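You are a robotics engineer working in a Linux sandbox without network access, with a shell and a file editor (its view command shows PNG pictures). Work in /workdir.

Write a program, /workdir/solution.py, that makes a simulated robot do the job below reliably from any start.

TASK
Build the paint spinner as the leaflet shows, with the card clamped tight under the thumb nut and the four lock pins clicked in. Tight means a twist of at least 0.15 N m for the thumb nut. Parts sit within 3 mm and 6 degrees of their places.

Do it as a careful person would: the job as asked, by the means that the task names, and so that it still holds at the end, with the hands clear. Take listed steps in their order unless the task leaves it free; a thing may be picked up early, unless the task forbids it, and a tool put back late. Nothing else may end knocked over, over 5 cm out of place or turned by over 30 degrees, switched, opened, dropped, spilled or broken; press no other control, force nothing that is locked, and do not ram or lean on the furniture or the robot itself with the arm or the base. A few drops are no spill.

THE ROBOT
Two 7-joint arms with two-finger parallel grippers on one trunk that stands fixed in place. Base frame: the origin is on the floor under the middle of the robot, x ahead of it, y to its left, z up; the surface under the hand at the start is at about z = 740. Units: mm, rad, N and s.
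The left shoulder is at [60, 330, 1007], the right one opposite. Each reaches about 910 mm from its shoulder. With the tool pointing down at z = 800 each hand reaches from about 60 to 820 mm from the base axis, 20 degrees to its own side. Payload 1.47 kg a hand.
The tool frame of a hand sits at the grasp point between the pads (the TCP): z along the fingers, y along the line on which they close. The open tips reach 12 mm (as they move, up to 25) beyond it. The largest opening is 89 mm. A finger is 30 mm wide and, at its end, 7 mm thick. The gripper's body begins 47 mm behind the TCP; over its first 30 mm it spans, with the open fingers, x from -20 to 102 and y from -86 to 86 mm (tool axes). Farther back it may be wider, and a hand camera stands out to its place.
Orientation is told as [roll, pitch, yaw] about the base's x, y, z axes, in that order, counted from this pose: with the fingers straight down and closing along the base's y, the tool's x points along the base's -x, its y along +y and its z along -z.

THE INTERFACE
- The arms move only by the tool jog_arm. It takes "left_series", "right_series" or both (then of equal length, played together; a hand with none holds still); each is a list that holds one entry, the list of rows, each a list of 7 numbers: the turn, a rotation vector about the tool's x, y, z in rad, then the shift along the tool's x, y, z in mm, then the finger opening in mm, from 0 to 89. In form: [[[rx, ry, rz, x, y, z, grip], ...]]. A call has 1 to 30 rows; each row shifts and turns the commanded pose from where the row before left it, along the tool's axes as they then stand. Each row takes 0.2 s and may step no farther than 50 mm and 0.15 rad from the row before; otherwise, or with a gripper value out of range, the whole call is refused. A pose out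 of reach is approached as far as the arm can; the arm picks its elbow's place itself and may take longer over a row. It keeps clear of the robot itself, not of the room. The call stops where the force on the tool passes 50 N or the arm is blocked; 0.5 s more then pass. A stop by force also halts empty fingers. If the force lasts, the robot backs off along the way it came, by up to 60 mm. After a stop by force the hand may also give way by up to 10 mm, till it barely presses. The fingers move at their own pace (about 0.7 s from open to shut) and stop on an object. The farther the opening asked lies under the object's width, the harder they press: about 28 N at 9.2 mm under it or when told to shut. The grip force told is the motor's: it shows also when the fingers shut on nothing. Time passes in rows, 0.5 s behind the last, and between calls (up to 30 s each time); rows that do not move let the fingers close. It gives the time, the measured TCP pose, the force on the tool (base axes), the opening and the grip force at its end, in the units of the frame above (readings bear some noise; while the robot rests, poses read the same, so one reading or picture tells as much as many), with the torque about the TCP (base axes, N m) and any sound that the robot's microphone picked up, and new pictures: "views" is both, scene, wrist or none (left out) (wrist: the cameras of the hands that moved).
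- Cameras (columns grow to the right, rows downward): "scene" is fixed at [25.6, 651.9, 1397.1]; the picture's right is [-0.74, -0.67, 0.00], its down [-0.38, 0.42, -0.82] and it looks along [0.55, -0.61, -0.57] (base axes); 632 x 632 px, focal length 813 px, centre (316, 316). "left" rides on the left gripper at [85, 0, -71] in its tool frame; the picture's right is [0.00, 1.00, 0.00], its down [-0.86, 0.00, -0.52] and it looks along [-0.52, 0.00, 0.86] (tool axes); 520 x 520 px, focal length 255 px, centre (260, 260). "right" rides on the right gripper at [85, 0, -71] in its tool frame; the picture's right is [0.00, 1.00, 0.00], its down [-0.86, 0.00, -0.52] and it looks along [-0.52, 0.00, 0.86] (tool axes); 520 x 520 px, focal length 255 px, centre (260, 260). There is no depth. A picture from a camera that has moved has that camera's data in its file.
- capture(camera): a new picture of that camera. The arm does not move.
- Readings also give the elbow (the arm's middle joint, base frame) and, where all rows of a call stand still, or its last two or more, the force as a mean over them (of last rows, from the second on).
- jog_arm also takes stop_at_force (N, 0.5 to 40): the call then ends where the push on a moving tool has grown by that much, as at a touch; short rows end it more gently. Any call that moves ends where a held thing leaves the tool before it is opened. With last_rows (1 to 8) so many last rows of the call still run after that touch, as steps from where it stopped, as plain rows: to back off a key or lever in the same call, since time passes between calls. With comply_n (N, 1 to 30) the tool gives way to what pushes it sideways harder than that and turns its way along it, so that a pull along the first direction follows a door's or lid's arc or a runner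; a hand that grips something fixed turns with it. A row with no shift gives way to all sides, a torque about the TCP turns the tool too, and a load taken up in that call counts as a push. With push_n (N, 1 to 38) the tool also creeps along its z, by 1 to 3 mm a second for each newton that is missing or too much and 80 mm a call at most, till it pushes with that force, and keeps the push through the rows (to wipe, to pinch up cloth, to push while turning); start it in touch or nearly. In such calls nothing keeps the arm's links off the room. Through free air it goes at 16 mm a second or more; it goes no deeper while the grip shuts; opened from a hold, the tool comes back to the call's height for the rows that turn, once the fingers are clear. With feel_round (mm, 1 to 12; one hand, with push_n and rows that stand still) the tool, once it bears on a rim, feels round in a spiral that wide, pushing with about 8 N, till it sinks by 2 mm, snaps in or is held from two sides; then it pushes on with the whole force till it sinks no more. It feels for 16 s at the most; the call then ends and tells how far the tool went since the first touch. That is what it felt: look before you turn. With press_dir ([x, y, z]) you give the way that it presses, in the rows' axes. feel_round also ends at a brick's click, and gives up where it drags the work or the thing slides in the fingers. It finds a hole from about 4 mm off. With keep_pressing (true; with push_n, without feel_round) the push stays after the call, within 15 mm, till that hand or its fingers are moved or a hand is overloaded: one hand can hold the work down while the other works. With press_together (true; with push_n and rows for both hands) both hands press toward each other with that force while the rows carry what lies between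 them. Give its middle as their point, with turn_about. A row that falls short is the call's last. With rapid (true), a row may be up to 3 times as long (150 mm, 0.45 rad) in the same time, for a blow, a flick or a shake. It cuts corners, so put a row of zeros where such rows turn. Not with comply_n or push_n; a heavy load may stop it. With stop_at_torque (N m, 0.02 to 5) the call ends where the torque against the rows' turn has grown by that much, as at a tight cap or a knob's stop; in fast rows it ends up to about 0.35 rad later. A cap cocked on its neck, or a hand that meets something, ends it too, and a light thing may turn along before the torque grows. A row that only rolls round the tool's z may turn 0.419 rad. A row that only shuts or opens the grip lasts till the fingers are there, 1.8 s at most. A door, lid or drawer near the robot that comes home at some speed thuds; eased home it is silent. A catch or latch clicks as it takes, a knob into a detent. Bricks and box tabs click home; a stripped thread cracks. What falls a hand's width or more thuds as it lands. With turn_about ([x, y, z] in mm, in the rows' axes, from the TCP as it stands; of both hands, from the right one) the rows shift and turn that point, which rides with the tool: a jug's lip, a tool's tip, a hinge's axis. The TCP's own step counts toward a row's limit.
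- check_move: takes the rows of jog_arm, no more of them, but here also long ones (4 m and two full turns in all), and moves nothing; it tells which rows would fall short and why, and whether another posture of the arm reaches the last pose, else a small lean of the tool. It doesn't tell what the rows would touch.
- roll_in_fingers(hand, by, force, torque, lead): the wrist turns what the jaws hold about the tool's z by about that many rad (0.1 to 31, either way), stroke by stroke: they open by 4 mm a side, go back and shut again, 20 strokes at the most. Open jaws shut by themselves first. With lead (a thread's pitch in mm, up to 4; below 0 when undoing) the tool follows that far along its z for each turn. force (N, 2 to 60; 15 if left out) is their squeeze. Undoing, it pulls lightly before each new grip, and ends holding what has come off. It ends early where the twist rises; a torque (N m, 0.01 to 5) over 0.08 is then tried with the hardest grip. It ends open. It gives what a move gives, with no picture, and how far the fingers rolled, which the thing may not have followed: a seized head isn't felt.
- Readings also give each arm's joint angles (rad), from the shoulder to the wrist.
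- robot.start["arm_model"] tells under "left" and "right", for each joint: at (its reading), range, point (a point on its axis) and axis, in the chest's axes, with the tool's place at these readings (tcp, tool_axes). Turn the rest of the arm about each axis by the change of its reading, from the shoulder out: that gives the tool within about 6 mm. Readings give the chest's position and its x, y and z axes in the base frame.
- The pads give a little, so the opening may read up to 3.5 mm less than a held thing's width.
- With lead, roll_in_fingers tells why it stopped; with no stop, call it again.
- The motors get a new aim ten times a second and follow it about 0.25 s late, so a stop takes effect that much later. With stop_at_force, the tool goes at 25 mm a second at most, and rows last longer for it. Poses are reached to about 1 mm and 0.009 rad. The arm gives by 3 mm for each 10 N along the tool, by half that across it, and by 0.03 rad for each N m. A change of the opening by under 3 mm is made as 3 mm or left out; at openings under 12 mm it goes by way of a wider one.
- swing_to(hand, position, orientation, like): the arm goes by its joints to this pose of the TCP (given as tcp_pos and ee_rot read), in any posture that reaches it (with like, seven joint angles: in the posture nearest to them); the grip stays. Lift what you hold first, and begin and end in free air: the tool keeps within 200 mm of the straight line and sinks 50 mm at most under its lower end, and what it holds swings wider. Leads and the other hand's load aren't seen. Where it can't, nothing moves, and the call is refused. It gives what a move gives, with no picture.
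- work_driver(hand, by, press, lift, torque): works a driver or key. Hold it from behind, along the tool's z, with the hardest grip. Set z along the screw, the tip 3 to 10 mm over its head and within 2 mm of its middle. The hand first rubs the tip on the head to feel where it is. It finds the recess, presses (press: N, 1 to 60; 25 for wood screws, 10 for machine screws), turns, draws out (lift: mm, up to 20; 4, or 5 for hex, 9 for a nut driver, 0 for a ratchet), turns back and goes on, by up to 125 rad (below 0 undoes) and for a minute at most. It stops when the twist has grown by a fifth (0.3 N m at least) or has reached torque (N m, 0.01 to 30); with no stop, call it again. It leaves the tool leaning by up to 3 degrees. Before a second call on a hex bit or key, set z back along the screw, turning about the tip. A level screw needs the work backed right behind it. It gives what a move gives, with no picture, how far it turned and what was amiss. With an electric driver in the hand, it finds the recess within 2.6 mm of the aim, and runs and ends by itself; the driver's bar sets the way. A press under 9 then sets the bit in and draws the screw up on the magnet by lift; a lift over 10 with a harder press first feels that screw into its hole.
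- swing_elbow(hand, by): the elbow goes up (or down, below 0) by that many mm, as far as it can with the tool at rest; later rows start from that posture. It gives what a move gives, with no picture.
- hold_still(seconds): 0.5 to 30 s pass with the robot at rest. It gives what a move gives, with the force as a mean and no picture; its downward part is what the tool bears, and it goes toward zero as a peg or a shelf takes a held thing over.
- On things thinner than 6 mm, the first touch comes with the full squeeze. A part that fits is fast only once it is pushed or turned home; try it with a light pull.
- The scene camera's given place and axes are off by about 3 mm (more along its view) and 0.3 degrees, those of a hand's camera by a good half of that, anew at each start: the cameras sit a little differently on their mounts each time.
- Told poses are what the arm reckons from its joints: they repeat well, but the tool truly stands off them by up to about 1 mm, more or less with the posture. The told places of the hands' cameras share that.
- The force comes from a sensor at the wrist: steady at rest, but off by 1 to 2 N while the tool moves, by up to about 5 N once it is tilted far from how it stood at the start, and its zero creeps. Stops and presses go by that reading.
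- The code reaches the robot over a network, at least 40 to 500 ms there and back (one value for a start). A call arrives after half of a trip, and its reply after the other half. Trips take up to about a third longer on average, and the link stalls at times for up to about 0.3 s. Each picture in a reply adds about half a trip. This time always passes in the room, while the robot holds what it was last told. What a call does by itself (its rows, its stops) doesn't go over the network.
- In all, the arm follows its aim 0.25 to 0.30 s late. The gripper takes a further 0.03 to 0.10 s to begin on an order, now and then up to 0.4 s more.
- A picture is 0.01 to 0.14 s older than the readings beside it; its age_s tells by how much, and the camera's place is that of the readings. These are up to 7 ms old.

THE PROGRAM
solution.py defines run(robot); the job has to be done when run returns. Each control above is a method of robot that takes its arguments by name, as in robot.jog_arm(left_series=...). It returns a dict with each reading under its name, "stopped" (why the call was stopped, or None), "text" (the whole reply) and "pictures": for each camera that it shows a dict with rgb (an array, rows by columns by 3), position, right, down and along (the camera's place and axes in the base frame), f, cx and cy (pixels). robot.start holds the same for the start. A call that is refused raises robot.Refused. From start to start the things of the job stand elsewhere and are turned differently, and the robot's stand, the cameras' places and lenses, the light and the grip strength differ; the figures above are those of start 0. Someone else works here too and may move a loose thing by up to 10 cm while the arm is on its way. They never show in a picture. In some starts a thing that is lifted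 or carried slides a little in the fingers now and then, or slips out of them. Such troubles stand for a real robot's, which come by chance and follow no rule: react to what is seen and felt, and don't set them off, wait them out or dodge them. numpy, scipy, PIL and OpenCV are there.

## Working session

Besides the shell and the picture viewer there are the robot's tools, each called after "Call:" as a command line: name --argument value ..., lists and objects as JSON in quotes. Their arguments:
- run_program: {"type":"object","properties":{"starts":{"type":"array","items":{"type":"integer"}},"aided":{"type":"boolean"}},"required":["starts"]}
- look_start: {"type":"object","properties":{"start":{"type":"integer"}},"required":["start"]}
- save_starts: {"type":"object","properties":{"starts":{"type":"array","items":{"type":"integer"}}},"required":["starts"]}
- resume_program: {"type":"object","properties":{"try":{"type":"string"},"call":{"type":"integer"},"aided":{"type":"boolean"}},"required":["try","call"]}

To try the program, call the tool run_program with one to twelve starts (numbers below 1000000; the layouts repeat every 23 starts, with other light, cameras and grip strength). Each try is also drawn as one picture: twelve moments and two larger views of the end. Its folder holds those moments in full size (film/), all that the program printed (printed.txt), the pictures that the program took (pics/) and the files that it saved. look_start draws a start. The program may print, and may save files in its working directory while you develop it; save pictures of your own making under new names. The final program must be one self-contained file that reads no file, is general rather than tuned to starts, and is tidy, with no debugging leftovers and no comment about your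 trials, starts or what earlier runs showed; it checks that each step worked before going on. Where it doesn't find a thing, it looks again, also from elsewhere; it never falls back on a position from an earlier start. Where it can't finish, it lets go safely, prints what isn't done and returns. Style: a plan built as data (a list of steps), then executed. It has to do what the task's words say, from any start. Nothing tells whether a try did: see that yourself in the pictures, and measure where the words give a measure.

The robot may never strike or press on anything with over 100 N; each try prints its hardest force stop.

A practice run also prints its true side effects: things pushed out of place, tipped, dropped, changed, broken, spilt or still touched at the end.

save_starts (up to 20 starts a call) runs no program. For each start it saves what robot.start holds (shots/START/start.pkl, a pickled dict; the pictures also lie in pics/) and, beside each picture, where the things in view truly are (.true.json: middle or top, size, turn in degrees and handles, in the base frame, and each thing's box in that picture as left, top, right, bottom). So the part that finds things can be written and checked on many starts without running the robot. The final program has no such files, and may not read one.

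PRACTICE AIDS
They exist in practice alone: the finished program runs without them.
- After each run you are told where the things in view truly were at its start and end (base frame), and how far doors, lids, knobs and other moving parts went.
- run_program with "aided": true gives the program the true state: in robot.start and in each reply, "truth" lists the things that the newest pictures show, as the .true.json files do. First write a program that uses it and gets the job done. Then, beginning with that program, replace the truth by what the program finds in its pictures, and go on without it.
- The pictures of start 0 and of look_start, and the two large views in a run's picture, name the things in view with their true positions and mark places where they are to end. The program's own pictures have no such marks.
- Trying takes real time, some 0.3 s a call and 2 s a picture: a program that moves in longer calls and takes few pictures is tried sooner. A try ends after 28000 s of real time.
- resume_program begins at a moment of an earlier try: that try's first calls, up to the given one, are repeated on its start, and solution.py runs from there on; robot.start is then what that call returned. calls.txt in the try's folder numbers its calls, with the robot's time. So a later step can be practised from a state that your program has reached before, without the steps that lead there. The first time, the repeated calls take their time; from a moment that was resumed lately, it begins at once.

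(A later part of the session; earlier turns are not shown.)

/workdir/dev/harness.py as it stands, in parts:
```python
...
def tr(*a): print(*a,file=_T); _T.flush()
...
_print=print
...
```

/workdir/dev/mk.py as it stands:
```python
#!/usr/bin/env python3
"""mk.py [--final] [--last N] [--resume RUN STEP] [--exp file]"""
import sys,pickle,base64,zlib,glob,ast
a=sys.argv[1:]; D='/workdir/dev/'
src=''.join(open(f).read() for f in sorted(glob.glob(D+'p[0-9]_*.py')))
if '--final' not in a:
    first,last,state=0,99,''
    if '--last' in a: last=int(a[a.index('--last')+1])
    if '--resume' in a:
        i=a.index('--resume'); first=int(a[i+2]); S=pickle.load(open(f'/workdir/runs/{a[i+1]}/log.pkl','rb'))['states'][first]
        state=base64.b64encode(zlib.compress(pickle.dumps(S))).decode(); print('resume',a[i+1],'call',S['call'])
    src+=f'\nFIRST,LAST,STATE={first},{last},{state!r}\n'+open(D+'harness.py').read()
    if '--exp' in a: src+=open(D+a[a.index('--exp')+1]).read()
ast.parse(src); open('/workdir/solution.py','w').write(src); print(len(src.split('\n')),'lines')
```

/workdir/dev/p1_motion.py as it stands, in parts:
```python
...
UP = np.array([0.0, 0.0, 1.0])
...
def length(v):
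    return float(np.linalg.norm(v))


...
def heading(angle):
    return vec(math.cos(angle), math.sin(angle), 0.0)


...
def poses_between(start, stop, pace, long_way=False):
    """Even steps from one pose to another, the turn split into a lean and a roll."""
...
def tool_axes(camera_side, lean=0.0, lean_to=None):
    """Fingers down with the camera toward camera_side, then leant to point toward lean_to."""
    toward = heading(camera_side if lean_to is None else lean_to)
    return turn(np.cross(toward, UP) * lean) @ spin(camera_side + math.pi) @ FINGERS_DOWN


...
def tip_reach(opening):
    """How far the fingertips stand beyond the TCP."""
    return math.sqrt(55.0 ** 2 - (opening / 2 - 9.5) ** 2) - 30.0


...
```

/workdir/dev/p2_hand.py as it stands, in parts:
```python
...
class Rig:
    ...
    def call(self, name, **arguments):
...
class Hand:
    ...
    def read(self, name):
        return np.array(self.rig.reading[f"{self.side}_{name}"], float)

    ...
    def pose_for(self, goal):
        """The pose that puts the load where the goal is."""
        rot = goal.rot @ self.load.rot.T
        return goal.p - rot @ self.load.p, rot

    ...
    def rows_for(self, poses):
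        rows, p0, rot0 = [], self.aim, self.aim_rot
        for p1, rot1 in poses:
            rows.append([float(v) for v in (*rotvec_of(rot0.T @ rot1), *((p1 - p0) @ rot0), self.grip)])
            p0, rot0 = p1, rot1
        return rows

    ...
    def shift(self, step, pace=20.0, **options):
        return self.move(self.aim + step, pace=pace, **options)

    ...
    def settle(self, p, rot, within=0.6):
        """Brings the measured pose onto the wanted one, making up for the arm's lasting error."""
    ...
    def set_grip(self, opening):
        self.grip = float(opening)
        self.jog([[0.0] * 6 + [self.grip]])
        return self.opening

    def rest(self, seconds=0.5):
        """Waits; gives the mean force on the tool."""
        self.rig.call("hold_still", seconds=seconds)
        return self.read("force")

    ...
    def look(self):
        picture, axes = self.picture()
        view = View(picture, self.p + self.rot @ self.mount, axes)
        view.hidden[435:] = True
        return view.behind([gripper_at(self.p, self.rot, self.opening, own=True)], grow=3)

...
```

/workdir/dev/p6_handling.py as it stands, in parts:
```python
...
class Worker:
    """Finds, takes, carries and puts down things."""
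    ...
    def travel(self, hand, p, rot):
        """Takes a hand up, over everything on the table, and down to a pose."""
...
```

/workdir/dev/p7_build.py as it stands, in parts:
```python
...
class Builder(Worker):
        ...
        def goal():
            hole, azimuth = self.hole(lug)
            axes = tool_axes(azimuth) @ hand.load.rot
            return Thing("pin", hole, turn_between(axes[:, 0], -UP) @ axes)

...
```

View /workdir/tmp/a.png

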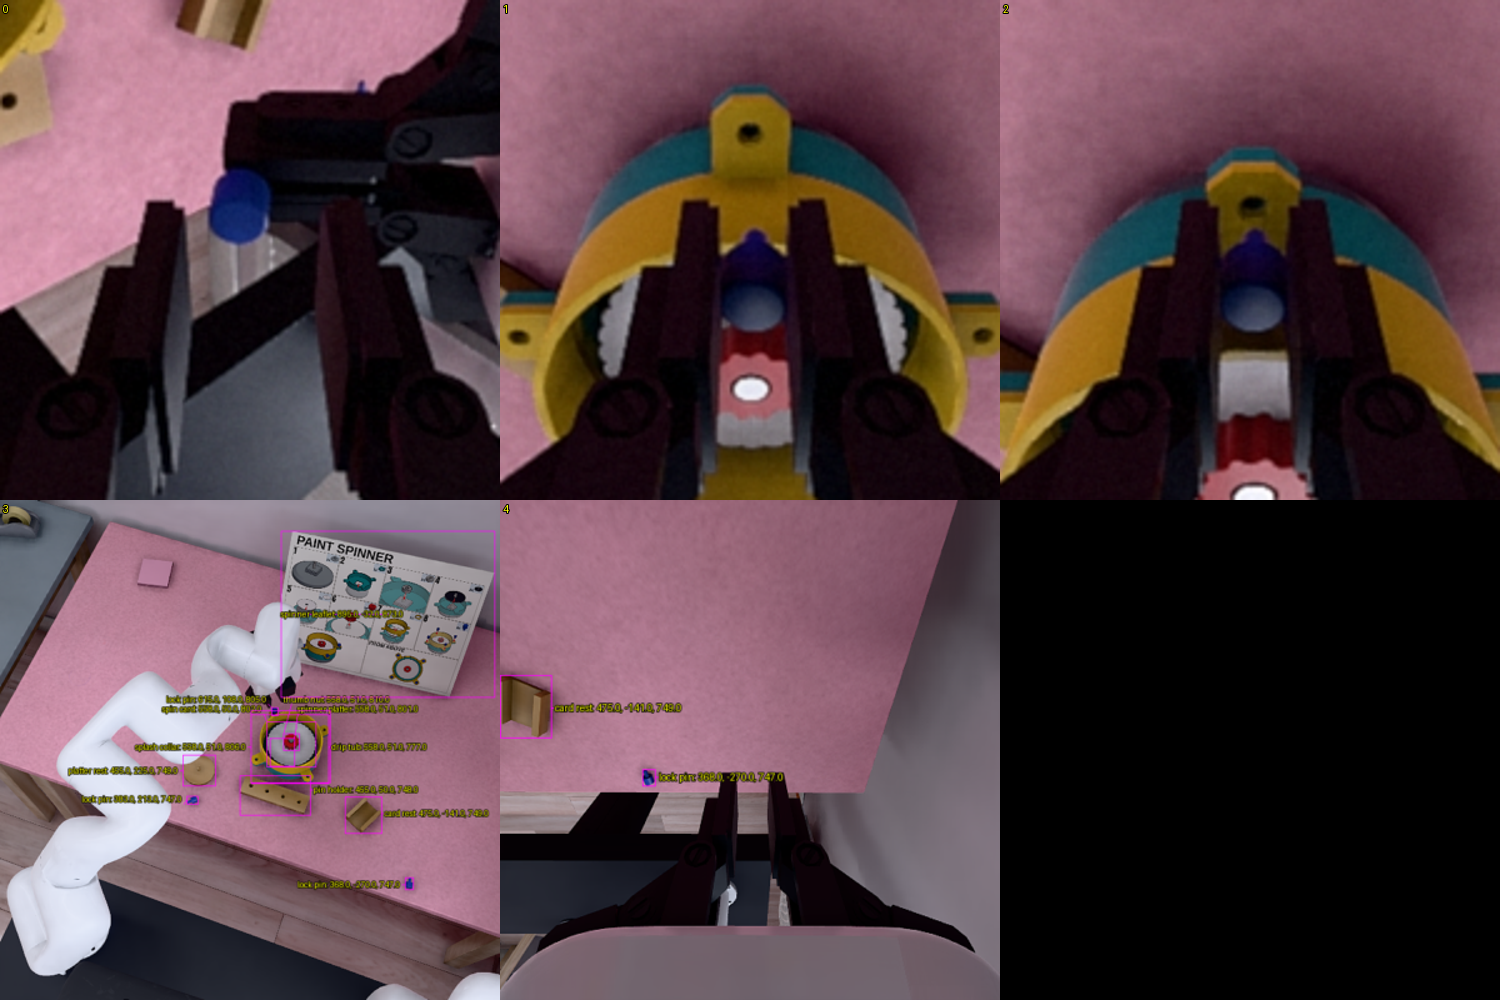

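```bash
cd /workdir && cat > dev/x5.py <<'E'

def _lower(self, hand, goal, entry, engaged=3.0, force=3.0):
    hole,az=self.hole('near right'); o=hand.other; o.grip=0.0
    rot2=tool_axes(az); q=hole+6*heading(az)+tip_reach(0)*UP
    hand.shift(10*UP)
    self.travel(o,q+40*UP,rot2); o.look()
    o.settle(q+3*UP,rot2); g0=o.rest()
    o.shift(-6*UP,pace=0.5,stop_at_force=1.5)
    p, rot = hand.pose_for(goal)
    hand.settle(p+12*UP,rot); f0=hand.rest()
    out=[]
    def both(a,b):
        P=[poses_between((h.aim,h.aim_rot),(h.aim-d*UP,h.aim_rot),0.8) for h,d in((hand,a),(o,b))]; n=max(map(len,P)); P=[x+x[-1:]*(n-len(x)) for x in P]
        r=self.rig.call('jog_arm',views='wrist',**{h.side+'_series':[h.rows_for(x)] for h,x in zip((hand,o),P)})
        hand.aim=P[0][-1][0]; o.aim=P[1][-1][0]
        return r
    F=G=0
    for i in range(22):
        r=both(1.2,float(np.clip((F+2-G)/3,-1,2.5)))
        F=(hand.read('force')-f0)[2]; G=(o.read('force')-g0)[2]
        pin=min(_TRUTH['pin'],key=lambda t:length(np.array(t['centre'])-goal.p))
        snd=[l for l in r['text'].split('\n') if 'sound' in l.lower() or 'click' in l.lower()]
        out.append('h%.1f F%s w%.1f | h%.1f G%.1f | pin z%s t%s collar t%s %s'%(hand.p[2]-p[2],np.round(hand.read('force')-f0,1),hand.opening,o.p[2]-q[2],G,pin['centre'][2],pin['tilt'],_TRUTH['collar'][0]['tilt'],snd))
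        if snd: tr(r.keys(),r['text'])
        if F>40 or r['stopped']: break
    _print('\n'.join(out))
    both(-F/3,-G/3); hand.set_grip(24); hand.load=None; both(-40,-40) if False else (hand.shift(40*UP),o.shift(40*UP)); hand.look(); _print(_TRUTH['pin'])
    raise SystemExit
Worker.lower_in=_lower
E
python3 dev/mk.py --resume 023_start3 10 --last 10 --exp x5.py
```

```text
resume 023_start3 call 442
1838 lines
```

Call:
resume_program --try "023_start3" --call 485 --aided true

```text
start 3: the program ran to its end; ended at 643 s after 42 calls; force stops 0; side effects: spinner pin is still touched; picture: runs/024_start3/film.png
truly, at the start (base frame, mm): spinner base middle [607.0, 115.0, 768.0], turned -11.0 degrees; drip tub middle [703.0, 304.0, 755.0], turned 2.0 degrees; thrust bearing middle [575.0, 447.0, 745.0], turned 50.0 degrees; spinner platter middle [499.0, 383.0, 757.0], turned 90.0 degrees; spin card middle [475.0, -138.0, 759.0], turned -118.0 degrees; splash collar middle [658.0, -142.0, 759.0], turned -32.0 degrees; thumb nut middle [526.0, -66.0, 747.0], turned -161.0 degrees; lock pin middle [383.0, 213.0, 747.0], turned 134.0 degrees; lock pin middle [368.0, -270.0, 747.0], turned 7.0 degrees; lock pin middle [708.0, 107.0, 747.0], turned -7.0 degrees; lock pin middle [393.0, 87.0, 747.0], turned -147.0 degrees; platter rest middle [455.0, 225.0, 749.0], turned -90.0 degrees; card rest middle [475.0, -138.0, 749.0], turned -118.0 degrees; pin holder middle [455.0, 50.0, 748.0], turned -90.0 degrees
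truly, at the end (base frame, mm): spinner base middle [558.0, 51.0, 768.0], turned 0.0 degrees; drip tub middle [559.0, 52.0, 781.0], turned 0.0 degrees; spinner platter middle [558.0, 51.0, 801.0], turned 39.0 degrees; spin card middle [558.0, 50.0, 802.0], turned -150.0 degrees; splash collar middle [561.0, 54.0, 811.0], turned 0.0 degrees; thumb nut middle [558.0, 51.0, 810.0], turned 123.0 degrees; lock pin middle [619.0, 110.0, 822.0], turned -44.0 degrees; lock pin middle [368.0, -270.0, 747.0], turned 7.0 degrees; lock pin middle [708.0, 107.0, 747.0], turned -7.0 degrees; lock pin middle [617.0, 109.0, 800.0], turned -44.0 degrees; pin holder middle [455.0, 50.0, 748.0], turned -90.0 degrees; platter rest middle [455.0, 225.0, 749.0], turned -90.0 degrees; spinner leaflet middle [895.0, -32.0, 873.0], turned -85.0 degrees; card rest middle [475.0, -141.0, 749.0], turned -117.0 degrees
[450] stand a pin in the far left lug: the pin is not where it was
[484] stand a pin in the far left lug: the spinner is not to be seen
[484] stand a pin in the far left lug: there is no room for the pin
[484] stand a pin in the far left lug: there is no room for the pin
[484] stand a pin in the far left lug: there is no room for the pin
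[484] Not done: stand a pin in the far left lug; stand a pin in the far right lug; stand a pin i
calls 484 time 642.4
```

```bash
cd /workdir; ls; wc -l dev/*.py; cat dev/p1_motion.py dev/p2_hand.py
```

```text
dev
dev_old
pics
runs
shots
solution.py
start0
tmp
    70 dev/ba.py
    26 dev/ds.py
    39 dev/e1.py
    15 dev/e10.py
    21 dev/e11.py
    18 dev/e12.py
    23 dev/e13.py
    15 dev/e14.py
    39 dev/e2.py
    37 dev/e3.py
    43 dev/e4.py
    29 dev/e5.py
    20 dev/e6.py
    12 dev/e7.py
    20 dev/e8.py
    23 dev/e9.py
    92 dev/harness.py
    51 dev/lib0.py
    14 dev/mk.py
     1 dev/model0.py
    19 dev/mont.py
    30 dev/ov.py
   166 dev/p1_motion.py
   188 dev/p2_hand.py
   166 dev/p3_shapes.py
   293 dev/p4_vision.py
   156 dev/p5_bench.py
   329 dev/p6_handling.py
   416 dev/p7_build.py
     6 dev/showlog.py
    18 dev/t_ba1.py
    20 dev/t_ba2.py
    16 dev/t_boss.py
    15 dev/t_cal.py
    15 dev/t_cam.py
    12 dev/t_cam2.py
    35 dev/t_col.py
    15 dev/t_dist.py
    28 dev/t_fing.py
    14 dev/t_fing2.py
    13 dev/t_kin.py
    43 dev/t_sur.py
     7 dev/t_v.py
    30 dev/vt.py
    25 dev/x1.py
    17 dev/x2.py
    18 dev/x3.py
    10 dev/x4.py
    29 dev/x5.py
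    35 dev/x_rig.py
  2792 total
import copy
import functools
import itertools
import math
from collections import namedtuple

import cv2
import numpy as np
from scipy.spatial.transform import Rotation

rad = math.radians
UP = np.array([0.0, 0.0, 1.0])
FINGERS_DOWN = np.diag([-1.0, 1.0, -1.0])
QUARTER = math.pi / 2
SIDES = ("left", "right")
WIDE_OPEN = 89.0


class Trouble(Exception):
    """A step did not work."""


class Moved(Trouble):
    """A thing is no longer where it was seen."""


# ---------------------------------------------------------------- geometry

def vec(*values):
    return np.array(values, float)


def length(v):
    return float(np.linalg.norm(v))


def unit(v):
    return np.asarray(v, float) / max(length(v), 1e-9)


def heading(angle):
    return vec(math.cos(angle), math.sin(angle), 0.0)


def level_part(v):
    return vec(v[0], v[1], 0.0)


def azimuth_of(v):
    return math.atan2(v[1], v[0])


def wrap(angle, period=2 * math.pi):
    return (angle + period / 2) % period - period / 2


def turn(rotvec):
    return cv2.Rodrigues(np.asarray(rotvec, float))[0]


def rotvec_of(matrix):
    return Rotation.from_matrix(matrix).as_rotvec()


def angle_between(rot, other):
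    return length(rotvec_of(rot.T @ other))


def spin(angle):
    return turn(UP * angle)


def turn_between(a, b):
    """The smallest turn that takes direction a to direction b."""
    axis = np.cross(unit(a), unit(b))
    return turn(unit(axis) * math.atan2(length(axis), float(unit(a) @ unit(b))))


def poses_between(start, stop, pace, long_way=False):
    """Even steps from one pose to another, the turn split into a lean and a roll."""
    (p0, rot0), (p1, rot1) = start, stop
    lean = rotvec_of(turn_between(rot0[:, 2], rot1[:, 2]))
    roll = rotvec_of((turn(lean) @ rot0).T @ rot1)[2]
    roll -= long_way * math.copysign(2 * math.pi, roll)
    count = max(1, math.ceil(max(length(p1 - p0) / pace, math.hypot(length(lean), roll) / 0.13)))
    return [(p0 + (p1 - p0) * t, turn(lean * t) @ rot0 @ spin(roll * t))
            for t in np.arange(1, count + 1) / count]


def tool_axes(camera_side, lean=0.0, lean_to=None):
    """Fingers down with the camera toward camera_side, then leant to point toward lean_to."""
    toward = heading(camera_side if lean_to is None else lean_to)
    return turn(np.cross(toward, UP) * lean) @ spin(camera_side + math.pi) @ FINGERS_DOWN


def flat_axes(toward, dip, camera_sign):
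    """Fingers pointing toward a heading, dipped, one above the other; the camera to one side."""
    return tool_axes(toward + camera_sign * QUARTER, QUARTER - dip, toward)


def tip_reach(opening):
    """How far the fingertips stand beyond the TCP."""
    return math.sqrt(55.0 ** 2 - (opening / 2 - 9.5) ** 2) - 30.0


class Chain:
    """The kinematics of one arm."""

    def __init__(self, model, chest, chest_axes):
        axes = np.array(chest_axes, float)
        self.zero = np.array(model["at"], float)
        self.low, self.high = np.array(model["range"], float).T
        self.points = np.array(model["point"], float) @ axes + chest
        self.axes = np.array([unit(a) for a in model["axis"]]) @ axes
        self.tcp = np.array(model["tcp"], float) @ axes + chest
        u, _, vt = np.linalg.svd((np.array(model["tool_axes"], float) @ axes).T)
        self.tool = u @ vt
        self.shoulder = self.points[0]
        self.span = length(self.points[3] - self.shoulder) + length(self.points[4] - self.points[3])
        self.wrist = (self.points[4] - self.tcp) @ self.tool

    def stretch(self, p, rot):
        """How nearly straight the arm is at a pose: 1 is the end of its reach."""
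        x, y, z = (self.shoulder - p) @ rot
        return math.hypot(math.hypot(x, y) - length(self.wrist[:2]), z - self.wrist[2]) / self.span

    def forward(self, q):
        rot, shift = np.eye(3), np.zeros(3)
        points, axes = np.empty((7, 3)), np.empty((7, 3))
        for i in range(7):
            points[i], axes[i] = rot @ self.points[i] + shift, rot @ self.axes[i]
            rot = turn(axes[i] * (q[i] - self.zero[i])) @ rot
            shift = points[i] - rot @ self.points[i]
        return rot @ self.tcp + shift, rot @ self.tool, points, axes

    def solve(self, q, p, rot, rounds=12, tidy=0.0):
        """Joint angles near q for a pose, and by how many mm they miss it."""
        q = np.array(q, float)
        for _ in range(rounds):
            at, axes_now, points, axes = self.forward(q)
            error = np.r_[(p - at) / 300, cv2.Rodrigues(rot @ axes_now.T)[0].ravel()]
            if length(error) < 1e-3 and not tidy:
                break
            jac = np.vstack([np.cross(axes, at - points).T / 300, axes.T])
            inverse = jac.T @ np.linalg.inv(jac @ jac.T + 1e-3 * np.eye(6))
            step = inverse @ error
            if tidy:
                wish = np.zeros(7)
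                wish[2] = -tidy * q[2]
                step += wish - inverse @ (jac @ wish)
            q = q + step * min(1.0, 0.5 / max(np.abs(step).max(), 1e-9))
            q[:6] = np.clip(q[:6], self.low[:6], self.high[:6])
        return q, 300 * length(error)

    def posture(self, p, rot):
        """The elbow-up joint angles for a pose, and by how many mm they miss it."""
        side = np.sign(self.axes[0][2])
        wrist = p - 200 * rot[:, 2] - self.shoulder
        q = vec(side * azimuth_of(wrist), 0.5, 0.0, 1.6, 0.0, 1.0, 0.0)
        at, start = self.forward(q)[:2]
        lean = turn_between(start[:, 2], rot[:, 2])
        roll = rotvec_of((lean @ start).T @ rot)[2]
        q[6] += roll * np.sign(self.axes[6] @ self.tool[:, 2])
        q, miss = self.solve(q, p, rot, rounds=25, tidy=0.3)
        q[6] = wrap(q[6])
        return q, miss


# ---------------------------------------------------------------- the robot

class Rig:
    """The robot with its newest readings."""

    def __init__(self, robot):
        self.robot, self.reading = robot, dict(robot.start)
        self.hands = [Hand(self, side) for side in SIDES]

    def call(self, name, **arguments):
        try:
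            reply = getattr(self.robot, name)(**arguments)
        except self.robot.Refused as refusal:
            raise Trouble(f"{name} was refused: {refusal}") from refusal
        self.reading.update(reply)
        return reply


class Hand:
    """One arm with its gripper and camera; load is what it holds, in the tool frame."""

    def __init__(self, rig, side):
        self.rig, self.side = rig, side
        self.outward = 1.0 if side == "left" else -1.0
        start = rig.reading
        self.chain = Chain(start["arm_model"][side], np.array(start["chest position"]),
                           start["chest axes"])
        self.mount = (np.array(start["pictures"][side]["position"]) - self.p) @ self.rot
        self.grip, self.load, self.load_width = WIDE_OPEN, None, 0.0
        self.take_over()

    def read(self, name):
        return np.array(self.rig.reading[f"{self.side}_{name}"], float)

    @property
    def other(self):
        return self.rig.hands[1 - SIDES.index(self.side)]

    @property
    def p(self):
        return self.read("tcp_pos")

    @property
    def rot(self):
        return Rotation.from_euler("xyz", self.read("ee_rot")).as_matrix() @ FINGERS_DOWN

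    @property
    def joints(self):
        return self.read("joint angles")

    @property
    def opening(self):
        return float(self.read("grip_width"))

    def is_at(self, p, rot, within=4.0):
        return length(self.p - p) < within and angle_between(self.rot, rot) < within / 100

    def take_over(self):
        """Goes on from the measured pose instead of the commanded one."""
        self.aim, self.aim_rot = self.p, self.rot

    def hold(self, thing):
        self.load = thing.at((thing.p - self.p) @ self.rot, self.rot.T @ thing.rot)

    def held(self):
        return self.load.at(self.p + self.rot @ self.load.p, self.rot @ self.load.rot)

    def pose_for(self, goal):
        """The pose that puts the load where the goal is."""
        rot = goal.rot @ self.load.rot.T
        return goal.p - rot @ self.load.p, rot

    def route(self, stops, pace=35.0):
        """Poses for rows through the stops, rolling the way round that the last joint allows."""
        poses, start, q = [], (self.aim, self.aim_rot), self.joints
        for stop in stops:
            best = None
            for long_way in (False, True):
                leg = poses_between(start, stop, pace, long_way)
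                end, over = q, 0.0
                for pose in leg[::-3][::-1]:
                    end = self.chain.solve(end, *pose, rounds=5)[0]
                    over = max(over, abs(end[6]) - self.chain.high[6])
                if best is None or over < best[0]:
                    best = over, leg, end
                if over < 0.02 or angle_between(start[1], stop[1]) < 0.2:
                    break
            poses += best[1]
            start, q = stop, best[2]
        return poses

    def rows_for(self, poses):
        rows, p0, rot0 = [], self.aim, self.aim_rot
        for p1, rot1 in poses:
            rows.append([float(v) for v in (*rotvec_of(rot0.T @ rot1), *((p1 - p0) @ rot0), self.grip)])
            p0, rot0 = p1, rot1
        return rows

    def jog(self, rows, **options):
        return self.rig.call("jog_arm", **{self.side + "_series": [rows]}, **options)

    def play(self, poses, **options):
        """Runs through the poses; tells why it stopped, if it did."""
        while poses:
            part, poses = poses[:30], poses[30:]
            stopped = self.jog(self.rows_for(part), **options)["stopped"]
            self.aim, self.aim_rot = part[-1]
            if stopped or not self.is_at(*part[-1], within=9) or {"push_n", "comply_n"} & {*options}:
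                self.take_over()
                if stopped:
                    return stopped
                if poses:
                    poses = poses_between((self.aim, self.aim_rot), poses[0], 35.0) + poses[1:]
        return None

    def move(self, p, rot=None, pace=35.0, **options):
        stop = (np.array(p, float), self.aim_rot if rot is None else rot)
        return self.play(self.route([stop], pace), **options)

    def shift(self, step, pace=20.0, **options):
        return self.move(self.aim + step, pace=pace, **options)

    def roll(self, angle, sink=0.0, step=0.4, **options):
        """Turns about the tool's axis and moves along it."""
        count = math.ceil(abs(angle) / step)
        return self.play([(self.aim + self.aim_rot[:, 2] * sink * t, self.aim_rot @ spin(angle * t))
                          for t in np.arange(1, count + 1) / count], **options)

    def settle(self, p, rot, within=0.6):
        """Brings the measured pose onto the wanted one, making up for the arm's lasting error."""
        for _ in range(4):
            miss, twist = p - self.p, rotvec_of(rot @ self.rot.T)
            if length(miss[:2]) < within and abs(miss[2]) < 2 * within and length(twist) < 0.007:
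                return
            share = 1.0 if length(miss) > 2 else 0.6
            if self.move(self.aim + share * miss, turn(twist) @ self.aim_rot, pace=12.0):
                break
        if not self.is_at(p, rot):
            raise Trouble(f"the {self.side} hand can't reach its pose")

    def press(self, force):
        """Pushes straight down and keeps pushing."""
        self.play([(self.aim, self.aim_rot)] * 10, push_n=force, keep_pressing=True,
                  press_dir=(-UP @ self.aim_rot).tolist())

    def swing(self, p, rot):
        """Goes to a pose by the joints, into the elbow-up posture."""
        angles = Rotation.from_matrix(rot @ FINGERS_DOWN).as_euler("xyz")
        self.rig.call("swing_to", hand=self.side, position=p.tolist(), orientation=angles.tolist(),
                      like=self.chain.posture(p, rot)[0].tolist())
        self.take_over()

        self.grip = float(opening)
        self.jog([[0.0] * 6 + [self.grip]])
        return self.opening

    def rest(self, seconds=0.5):
        """Waits; gives the mean force on the tool."""
        self.rig.call("hold_still", seconds=seconds)
        return self.read("force")

    def picture(self):
        self.rest()
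        picture = self.rig.call("capture", camera=self.side)["pictures"][self.side]
        return picture, np.array([picture[name] for name in ("right", "down", "along")], float)

    def look(self):
        picture, axes = self.picture()
        view = View(picture, self.p + self.rot @ self.mount, axes)
        view.hidden[435:] = True
        return view.behind([gripper_at(self.p, self.rot, self.opening, own=True)], grow=3)

    def align_camera(self, poses):
        """Finds where the camera truly sits from where it sees the open fingertips."""
        views = []
        for pose in poses:
            self.move(*pose)
            picture, axes = self.picture()
            views.append(View(picture, self.mount, axes @ self.rot))
            views[-1].hidden[372:] = True
        tips = Thing("fingertips", np.zeros(3), shape=Shape("dark", fingertips(self.opening)))
        tips = fit(views, tips, (2, 2, 2, 0, 0, 0), (12, 6, 3, 2))
        if tips.quality < 0.3:
            raise Trouble(f"the {self.side} camera doesn't show its fingertips")
        self.mount = self.mount - tips.p
```

```bash
cd /workdir; cat dev/p6_handling.py
```

```text
# ---------------------------------------------------------------- choosing where a hand works

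# opening and width of the grip, height of the fingertips on the part, its height on the
# spinner, and how far above that it first meets the part below
Part = namedtuple("Part", "opening width tips seat entry")
PARTS = {
    "base": Part(50, 36.0, 25.0, 0.0, 0.0),
    "tub": Part(22, 4.6, 13.0, 22.0, 12.0),
    "bearing": Part(34, 23.6, 2.0, 34.0, 22.0),
    "platter": Part(24, 11.6, 19.0, 44.0, 12.0),
    "card": Part(20, 0.0, 0.0, 60.8, 17.0),
    "nut": Part(43, 31.8, 3.0, 73.0, 5.0),
    "collar": Part(22, 4.6, 21.0, 47.0, 5.5),
    "pin": Part(18, 4.8, -4.6, 56.5, PIN_SHANK),
}
FULL_STRETCH = 0.972
CRAMPED = {16: 0.0, 10: 3.0, 6: 10.0, 3: 30.0}
COMPASS = np.arange(24) * rad(15)


class Stance:
    """A pose in which a hand might work; it gets there from p + way_in."""

    def __init__(self, hand, p, rot, opening, cost=0.0, way_in=None, width=0.0, goal=None):
        self.hand, self.p, self.rot, self.opening = hand, p, rot, opening
        self.cost, self.width, self.goal = cost, width, goal
        self.way_in = 30 * UP if way_in is None else way_in

    def points(self):
        points = gripper_points(round(self.opening)) @ self.rot.T + self.p
        return np.vstack([points, points + self.way_in]) if self.way_in[2] < 20 else points

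    def effort(self):
        """Grows with the arm's stretch and twist; None if the pose is out of reach."""
        hand = self.hand
        stretch = max(hand.chain.stretch(p, self.rot) for p in (self.p, self.p + self.way_in))
        if stretch > FULL_STRETCH:
            return None
        ahead = unit(level_part(self.p - hand.chain.shoulder))
        return (self.cost + 250 * max(0.0, stretch - 0.9) - 2.5 * self.rot[:, 0] @ ahead -
                0.02 * hand.outward * self.p[1] - 10 * hand.is_at(self.p + self.way_in, self.rot, 12))

    def suits_joints(self):
        joints, miss = self.hand.chain.posture(self.p, self.rot)
        return miss < 2 and abs(joints[6]) < 2.97


def choose(stances, relief, penalty=lambda stance: 0.0):
    """The best stance that is in reach and touches nothing, if there is one."""
    rated = []
    for stance in stances:
        effort = stance.effort()
        room = effort is not None and relief.room(stance.points())
        if room:
            rated.append((effort + CRAMPED[room] + penalty(stance), stance))
    rated.sort(key=lambda pair: pair[0])
    return next((stance for _, stance in rated if stance.suits_joints()), None)


def pinch(hand, thing, point, camera_side, lean, part, cost=0.0):
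    """A grasp from above on a point of a thing, leaning about the line on which the jaws close."""
    rot = tool_axes(camera_side, lean)
    corner = point + part.tips * UP - heading(camera_side) * (
        min(15.0, 3.5 / math.tan(lean) - 3.5) if lean else 15.0)
    p = corner - rot @ vec(-15, 0, tip_reach(np.clip(19, part.width, part.opening)))
    rot = thing.rot @ rot
    way_in = -rot[:, 2] * (thing.shape.whole.top - part.tips + 20) / math.cos(lean)
    return Stance(hand, thing.p + thing.rot @ p, rot, part.opening, cost + 35 * lean, way_in, part.width)


def shank_grasps(hands, pin):
    """The grasp that leaves a lying pin's head free for the other hand."""
    return [pinch(hand, pin, vec(16.5, 0, 0), math.pi, 0.0, PARTS["pin"]) for hand in hands]


def grasps(hands, thing):
    """All the ways to take a thing from above."""
    part = PARTS[thing.kind]
    if thing.kind in ("tub", "collar"):
        holds = [(64.5 * heading(a + off), a + off + side * QUARTER, part, 10 * abs(off))
                 for a in COMPASS[::6] for off in (0, -0.3, 0.3) for side in (1, -1)]
    elif thing.kind == "pin":
        across, along = part._replace(opening=23, width=13), part._replace(opening=31, width=21)
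        holds = ([(vec(-5.5, 0, 0), side, across, 0) for side in (0, math.pi)] +
                 [(vec(-0.6, 0, 0), side, along, 10) for side in (QUARTER, -QUARTER)])
    else:
        holds = [(np.zeros(3), side, part, 0) for side in COMPASS[::6 if thing.kind == "base" else 1]]
    return [pinch(hand, thing, point, side, rad(lean), grip, cost)
            for hand in hands for point, side, grip, cost in holds for lean in (0, 14, 28, 42)]


def placings(hand, kind, p, yaw=0.0, cost=0.0, step=rad(30), lift=30.0):
    """The stances that put a hand's load level at p, in each turn that looks the same."""
    goals = [Thing(kind, p, spin(yaw + a)) for a in np.arange(0, 6.28, step)]
    return [Stance(hand, *hand.pose_for(goal), hand.load_width + 10, cost, lift * UP, goal=goal)
            for goal in goals]


def distance_to(thing, p):
    """How far a point on the table is from a thing's outline."""
    hull = cv2.convexHull(thing.whole().corners()[:, :2].astype(np.float32))
    return -cv2.pointPolygonTest(hull, (float(p[0]), float(p[1])), True)


# ---------------------------------------------------------------- handling things

# x, y to the hand's own side, z and lean in degrees of the poses that overlook the table
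OUTLOOKS = ((470, 260, 1020, 12), (660, 220, 1020, 28))
CLOSER_OUTLOOKS = ((440, 380, 930, 10), (620, 380, 930, 20), (700, 200, 950, 35),
                   (560, 90, 930, 10), (420, 130, 930, 0))
ROUTES = ((30, False), (55, False), (80, False), (110, False), (80, True), (110, True),
          (150, False), (150, True), (210, True))
FEELING_ROUND = ((0, 0), (1, 0), (-1, 0), (0, 1), (0, -1), (2, 0), (-2, 0),
                 (1, 1), (-1, -1), (1, -1), (-1, 1), (3, 0), (-3, 0))


def outlook(hand, x, y, z, lean):
    return vec(x, y * hand.outward, z), tool_axes(0.0, rad(lean))


class Worker:
    """Finds, takes, carries and puts down things."""

    def __init__(self, robot):
        self.rig = Rig(robot)
        self.hands = self.rig.hands
        self.bench = Bench(self.hands)
        self.keep_free = []
        self.in_the_works = []

    def travel(self, hand, p, rot):
        """Takes a hand up, over everything on the table, and down to a pose."""
        relief = self.bench.relief()
        body = gripper_points(round(max(hand.opening, hand.grip)))
        if hand.load:
            body = np.vstack([body, hand.load.whole().corners()])
        for height, round_about in ROUTES:
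            start, end = (vec(*at[:2], max(at[2], TABLE + height - (body @ axes[2]).min()))
                          for at, axes in ((hand.aim, hand.aim_rot), (p, rot)))
            detour = [(vec(min(at[0], 580), *at[1:]), axes)
                      for at, axes in ((start, hand.aim_rot), (end, rot)) if round_about]
            poses = hand.route([(start, hand.aim_rot)] * 3 + detour + [(end, rot)])
            across = [(at, axes) for at, axes in poses if at[2] > min(start[2], end[2]) - 0.1
                      and (at[2] > start[2] - 0.1 or length((at - start)[:2]) > 0.1)]
            if all(relief.room(body @ axes.T + at - 12 * UP) >= 10 for at, axes in across):
                break
        else:
            raise Trouble(f"the {hand.side} hand has no free way")
        if hand.play(poses):
            raise Trouble(f"the {hand.side} hand met something on its way")
        if angle_between(hand.rot, rot) > 0.15:
            hand.swing(end + 40 * UP, rot)
        if not hand.is_at(p, rot, within=1.5) and hand.move(p, rot, pace=25.0):
            raise Trouble(f"the {hand.side} hand met something on its way")

    def park(self, hand):
        pose = outlook(hand, 500, 420, 960, 0)
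        if not hand.is_at(*pose, within=20):
            self.travel(hand, *pose)
            if abs(hand.joints[2]) > 1.1 or abs(hand.joints[4]) > 1.5:
                hand.swing(*pose)

    def overlook(self, hand, outlooks):
        views = []
        for place in outlooks:
            self.travel(hand, *outlook(hand, *place))
            views.append(hand.look())
        return views

    def find(self, kind):
        """A loose thing of a kind; looks again, from more and more places, if none is known."""
        for outlooks in (OUTLOOKS, CLOSER_OUTLOOKS):
            for hand in self.hands:
                if not self.bench.of(kind):
                    self.park(hand.other)
                    self.bench.review(self.overlook(hand, outlooks))
            if not self.bench.of(kind) and self.bench.of("platter") and kind in ("bearing", "pin"):
                self.set_aside(self.bench.of("platter")[0])
        if not self.bench.of(kind):
            raise Trouble(f"the {kind} is not to be seen")
        return self.bench.of(kind)[0]

    def sight(self, hand, thing):
        """Measures a thing and its neighbours from close by; looks round if it has gone."""
        view = hand.look()
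        if self.bench.measure(view, thing):
            self.bench.measure_around(view, thing)
            return
        self.bench.things.remove(thing)
        self.travel(hand, vec(min(thing.p[0] - 20, 660), thing.p[1], TABLE + 210), tool_axes(0.0, rad(20)))
        self.bench.review([hand.look()])
        raise Moved(f"the {thing.kind} is not where it was")

    def make_way(self, stances, but=()):
        """The best of the stances, after setting aside what has to go for it."""
        stance = choose(stances, self.bench.relief(self.bench.all(but)))
        if stance:
            return stance
        loose = [thing for thing in self.bench.things
                 if thing.kind in MOVABLE and thing not in (*but, *self.in_the_works)]
        reliefs = {thing: self.bench.relief([thing]) for thing in loose}

        def blockers(stance):
            points = stance.points()
            return [thing for thing in loose if reliefs[thing].room(points) < 6]

        stance = choose(stances, self.bench.relief(self.bench.all([*but, *loose])),
                        lambda stance: 40 * len(blockers(stance)))
        if not stance:
            raise Trouble("no hand can get at it")
        points = stance.points()
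        lane = Thing("lane", np.zeros(3), shape=Shape("dark", [points[points[:, 2] < TABLE + 70]]))
        for thing in blockers(stance):
            self.set_aside(thing, keep_free=[lane])
        return stance

    def take(self, thing, ways=grasps, hands=None):
        """Picks a thing up; gives the hand that holds it."""
        self.in_the_works.append(thing)
        hand = None
        for _ in range(6):
            stance = self.make_way(ways(hands or self.hands, thing), but=[thing])
            above = stance.p + stance.way_in
            if stance.hand is hand and hand.is_at(above, stance.rot, within=8):
                break
            hand = stance.hand
            self.park(hand.other)
            hand.grip = stance.opening
            self.travel(hand, above, stance.rot)
            self.sight(hand, thing)
        else:
            raise Trouble(f"the {thing.kind} looks different each time")
        self.in_the_works.remove(thing)
        hand.grip = stance.opening
        hand.settle(above, stance.rot, within=1.0)
        if hand.move(stance.p, pace=5.0, stop_at_force=5.0):
            hand.move(above, pace=15.0)
            raise Trouble(f"the fingers met something at the {thing.kind}")
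        hand.settle(stance.p, stance.rot, within=0.8)
        if abs(hand.set_grip(0) - stance.width) > 2.5:
            hand.set_grip(stance.opening)
            hand.move(above, pace=15.0)
            raise Trouble(f"the fingers missed the {thing.kind}")
        centring = hand.rot[:, 1] * (hand.rot[:, 1] @ (hand.p - stance.p))
        hand.hold(thing.at(thing.p + centring))
        hand.load_width = hand.opening
        self.bench.things.remove(thing)
        hand.shift(22 * UP, pace=8.0)
        self.feel_load(hand)
        return hand

    @staticmethod
    def feel_load(hand):
        if hand.opening < hand.load_width - 3.0:
            kind, hand.load = hand.load.kind, None
            raise Trouble(f"the {kind} slipped out of the fingers")

    def check_load(self, hand, view):
        """Corrects how the load sits in the fingers from a view."""
        self.feel_load(hand)
        firm, slid = (fit([view], hand.held(), freedom, reaches, hand.rot) for freedom, reaches in (
            ((2, 0.6, 0.3, 0.0005, 0.003, 0.002), (6, 3, 2, 2)),
            ((6, 0.6, 6, 0.01, 0.2, 0.05), (20, 12, 6, 3, 2, 2))))
        seen = slid if slid.quality > firm.quality + 0.15 else firm
        if seen.quality > 0.35:
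            hand.hold(seen)
        return seen.quality > 0.35

    @staticmethod
    def let_go(hand, way_out=None):
        """Opens the fingers and draws them back; gives the thing as it was left."""
        thing = hand.held()
        hand.set_grip(max(hand.opening + 10, 13))
        hand.load = None
        hand.shift(-40 * hand.rot[:, 2] if way_out is None else way_out, pace=10.0)
        return thing

    def set_down(self, hand, stances):
        """Puts the load on the table in the best of the stances."""
        stance = choose(stances, self.bench.relief())
        if not stance:
            raise Trouble(f"there is no room for the {hand.load.kind}")
        self.travel(hand, stance.p + stance.way_in, stance.rot)
        view = hand.look()
        self.check_load(hand, view)
        self.bench.review([view])
        if not self.bench.relief().room(stance.goal.whole().corners() + 2 * UP):
            raise Moved(f"something lies where the {hand.load.kind} was to go")
        p, rot = hand.pose_for(stance.goal)
        hand.settle(p + 8 * UP, rot, within=0.6)
        hand.shift(-16 * UP, pace=1.5, stop_at_force=3.0)
        self.feel_load(hand)
        return stance.goal.at(vec(*self.let_go(hand).p[:2], stance.goal.p[2]))

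    def put_aside(self, hand, keep_free=(), for_hand=None):
        """Puts the load on a free place that a hand reaches with ease."""
        thing, spots = hand.held(), []
        for xy, room in self.bench.free_spots(thing.shape.whole.radius, [*self.keep_free, *keep_free]):
            p = vec(*xy, level_of(thing.kind))
            stretch = min(h.chain.stretch(p + 70 * UP, FINGERS_DOWN)
                          for h in ([for_hand] if for_hand else self.hands))
            if 0.45 < stretch < 0.93 and hand.chain.stretch(p + 50 * UP, hand.rot) < 1.05:
                spots.append((max(0.0, 65 - room) + 0.06 * thing.distance(p), p))
        spots.sort(key=lambda spot: spot[0])
        stances = [stance for cost, p in spots[:60]
                   for stance in placings(hand, thing.kind, p, cost=cost, step=rad(45))]
        self.bench.things.append(self.set_down(hand, stances))

    def set_aside(self, thing, keep_free=(), for_hand=None):
        self.put_aside(self.take(thing), [thing.at(thing.p), *keep_free], for_hand)

    def lower_in(self, hand, goal, entry, engaged=3.0, force=3.0):
        """Lowers the load toward its goal, feeling round for the way in.

        It is in when it has sunk by engaged below the entry; gives the height left to go.
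        """
        for along, across in FEELING_ROUND:
            p, rot = hand.pose_for(goal)
            ahead = unit(level_part(rot[:, 0]))
            hand.settle(p + along * ahead + across * np.cross(UP, ahead) + (entry + 2.5) * UP, rot)
            if not hand.shift(-8 * UP, pace=0.5, stop_at_force=force, comply_n=1.0):
                hand.shift(-(entry - 2) * UP, pace=1.0, stop_at_force=force, comply_n=1.0)
            self.feel_load(hand)
            if hand.p[2] - p[2] < entry - engaged:
                return hand.p[2] - p[2]
            hand.shift(4 * UP, pace=2.0)
        raise Trouble(f"the {goal.kind} does not go in")
```

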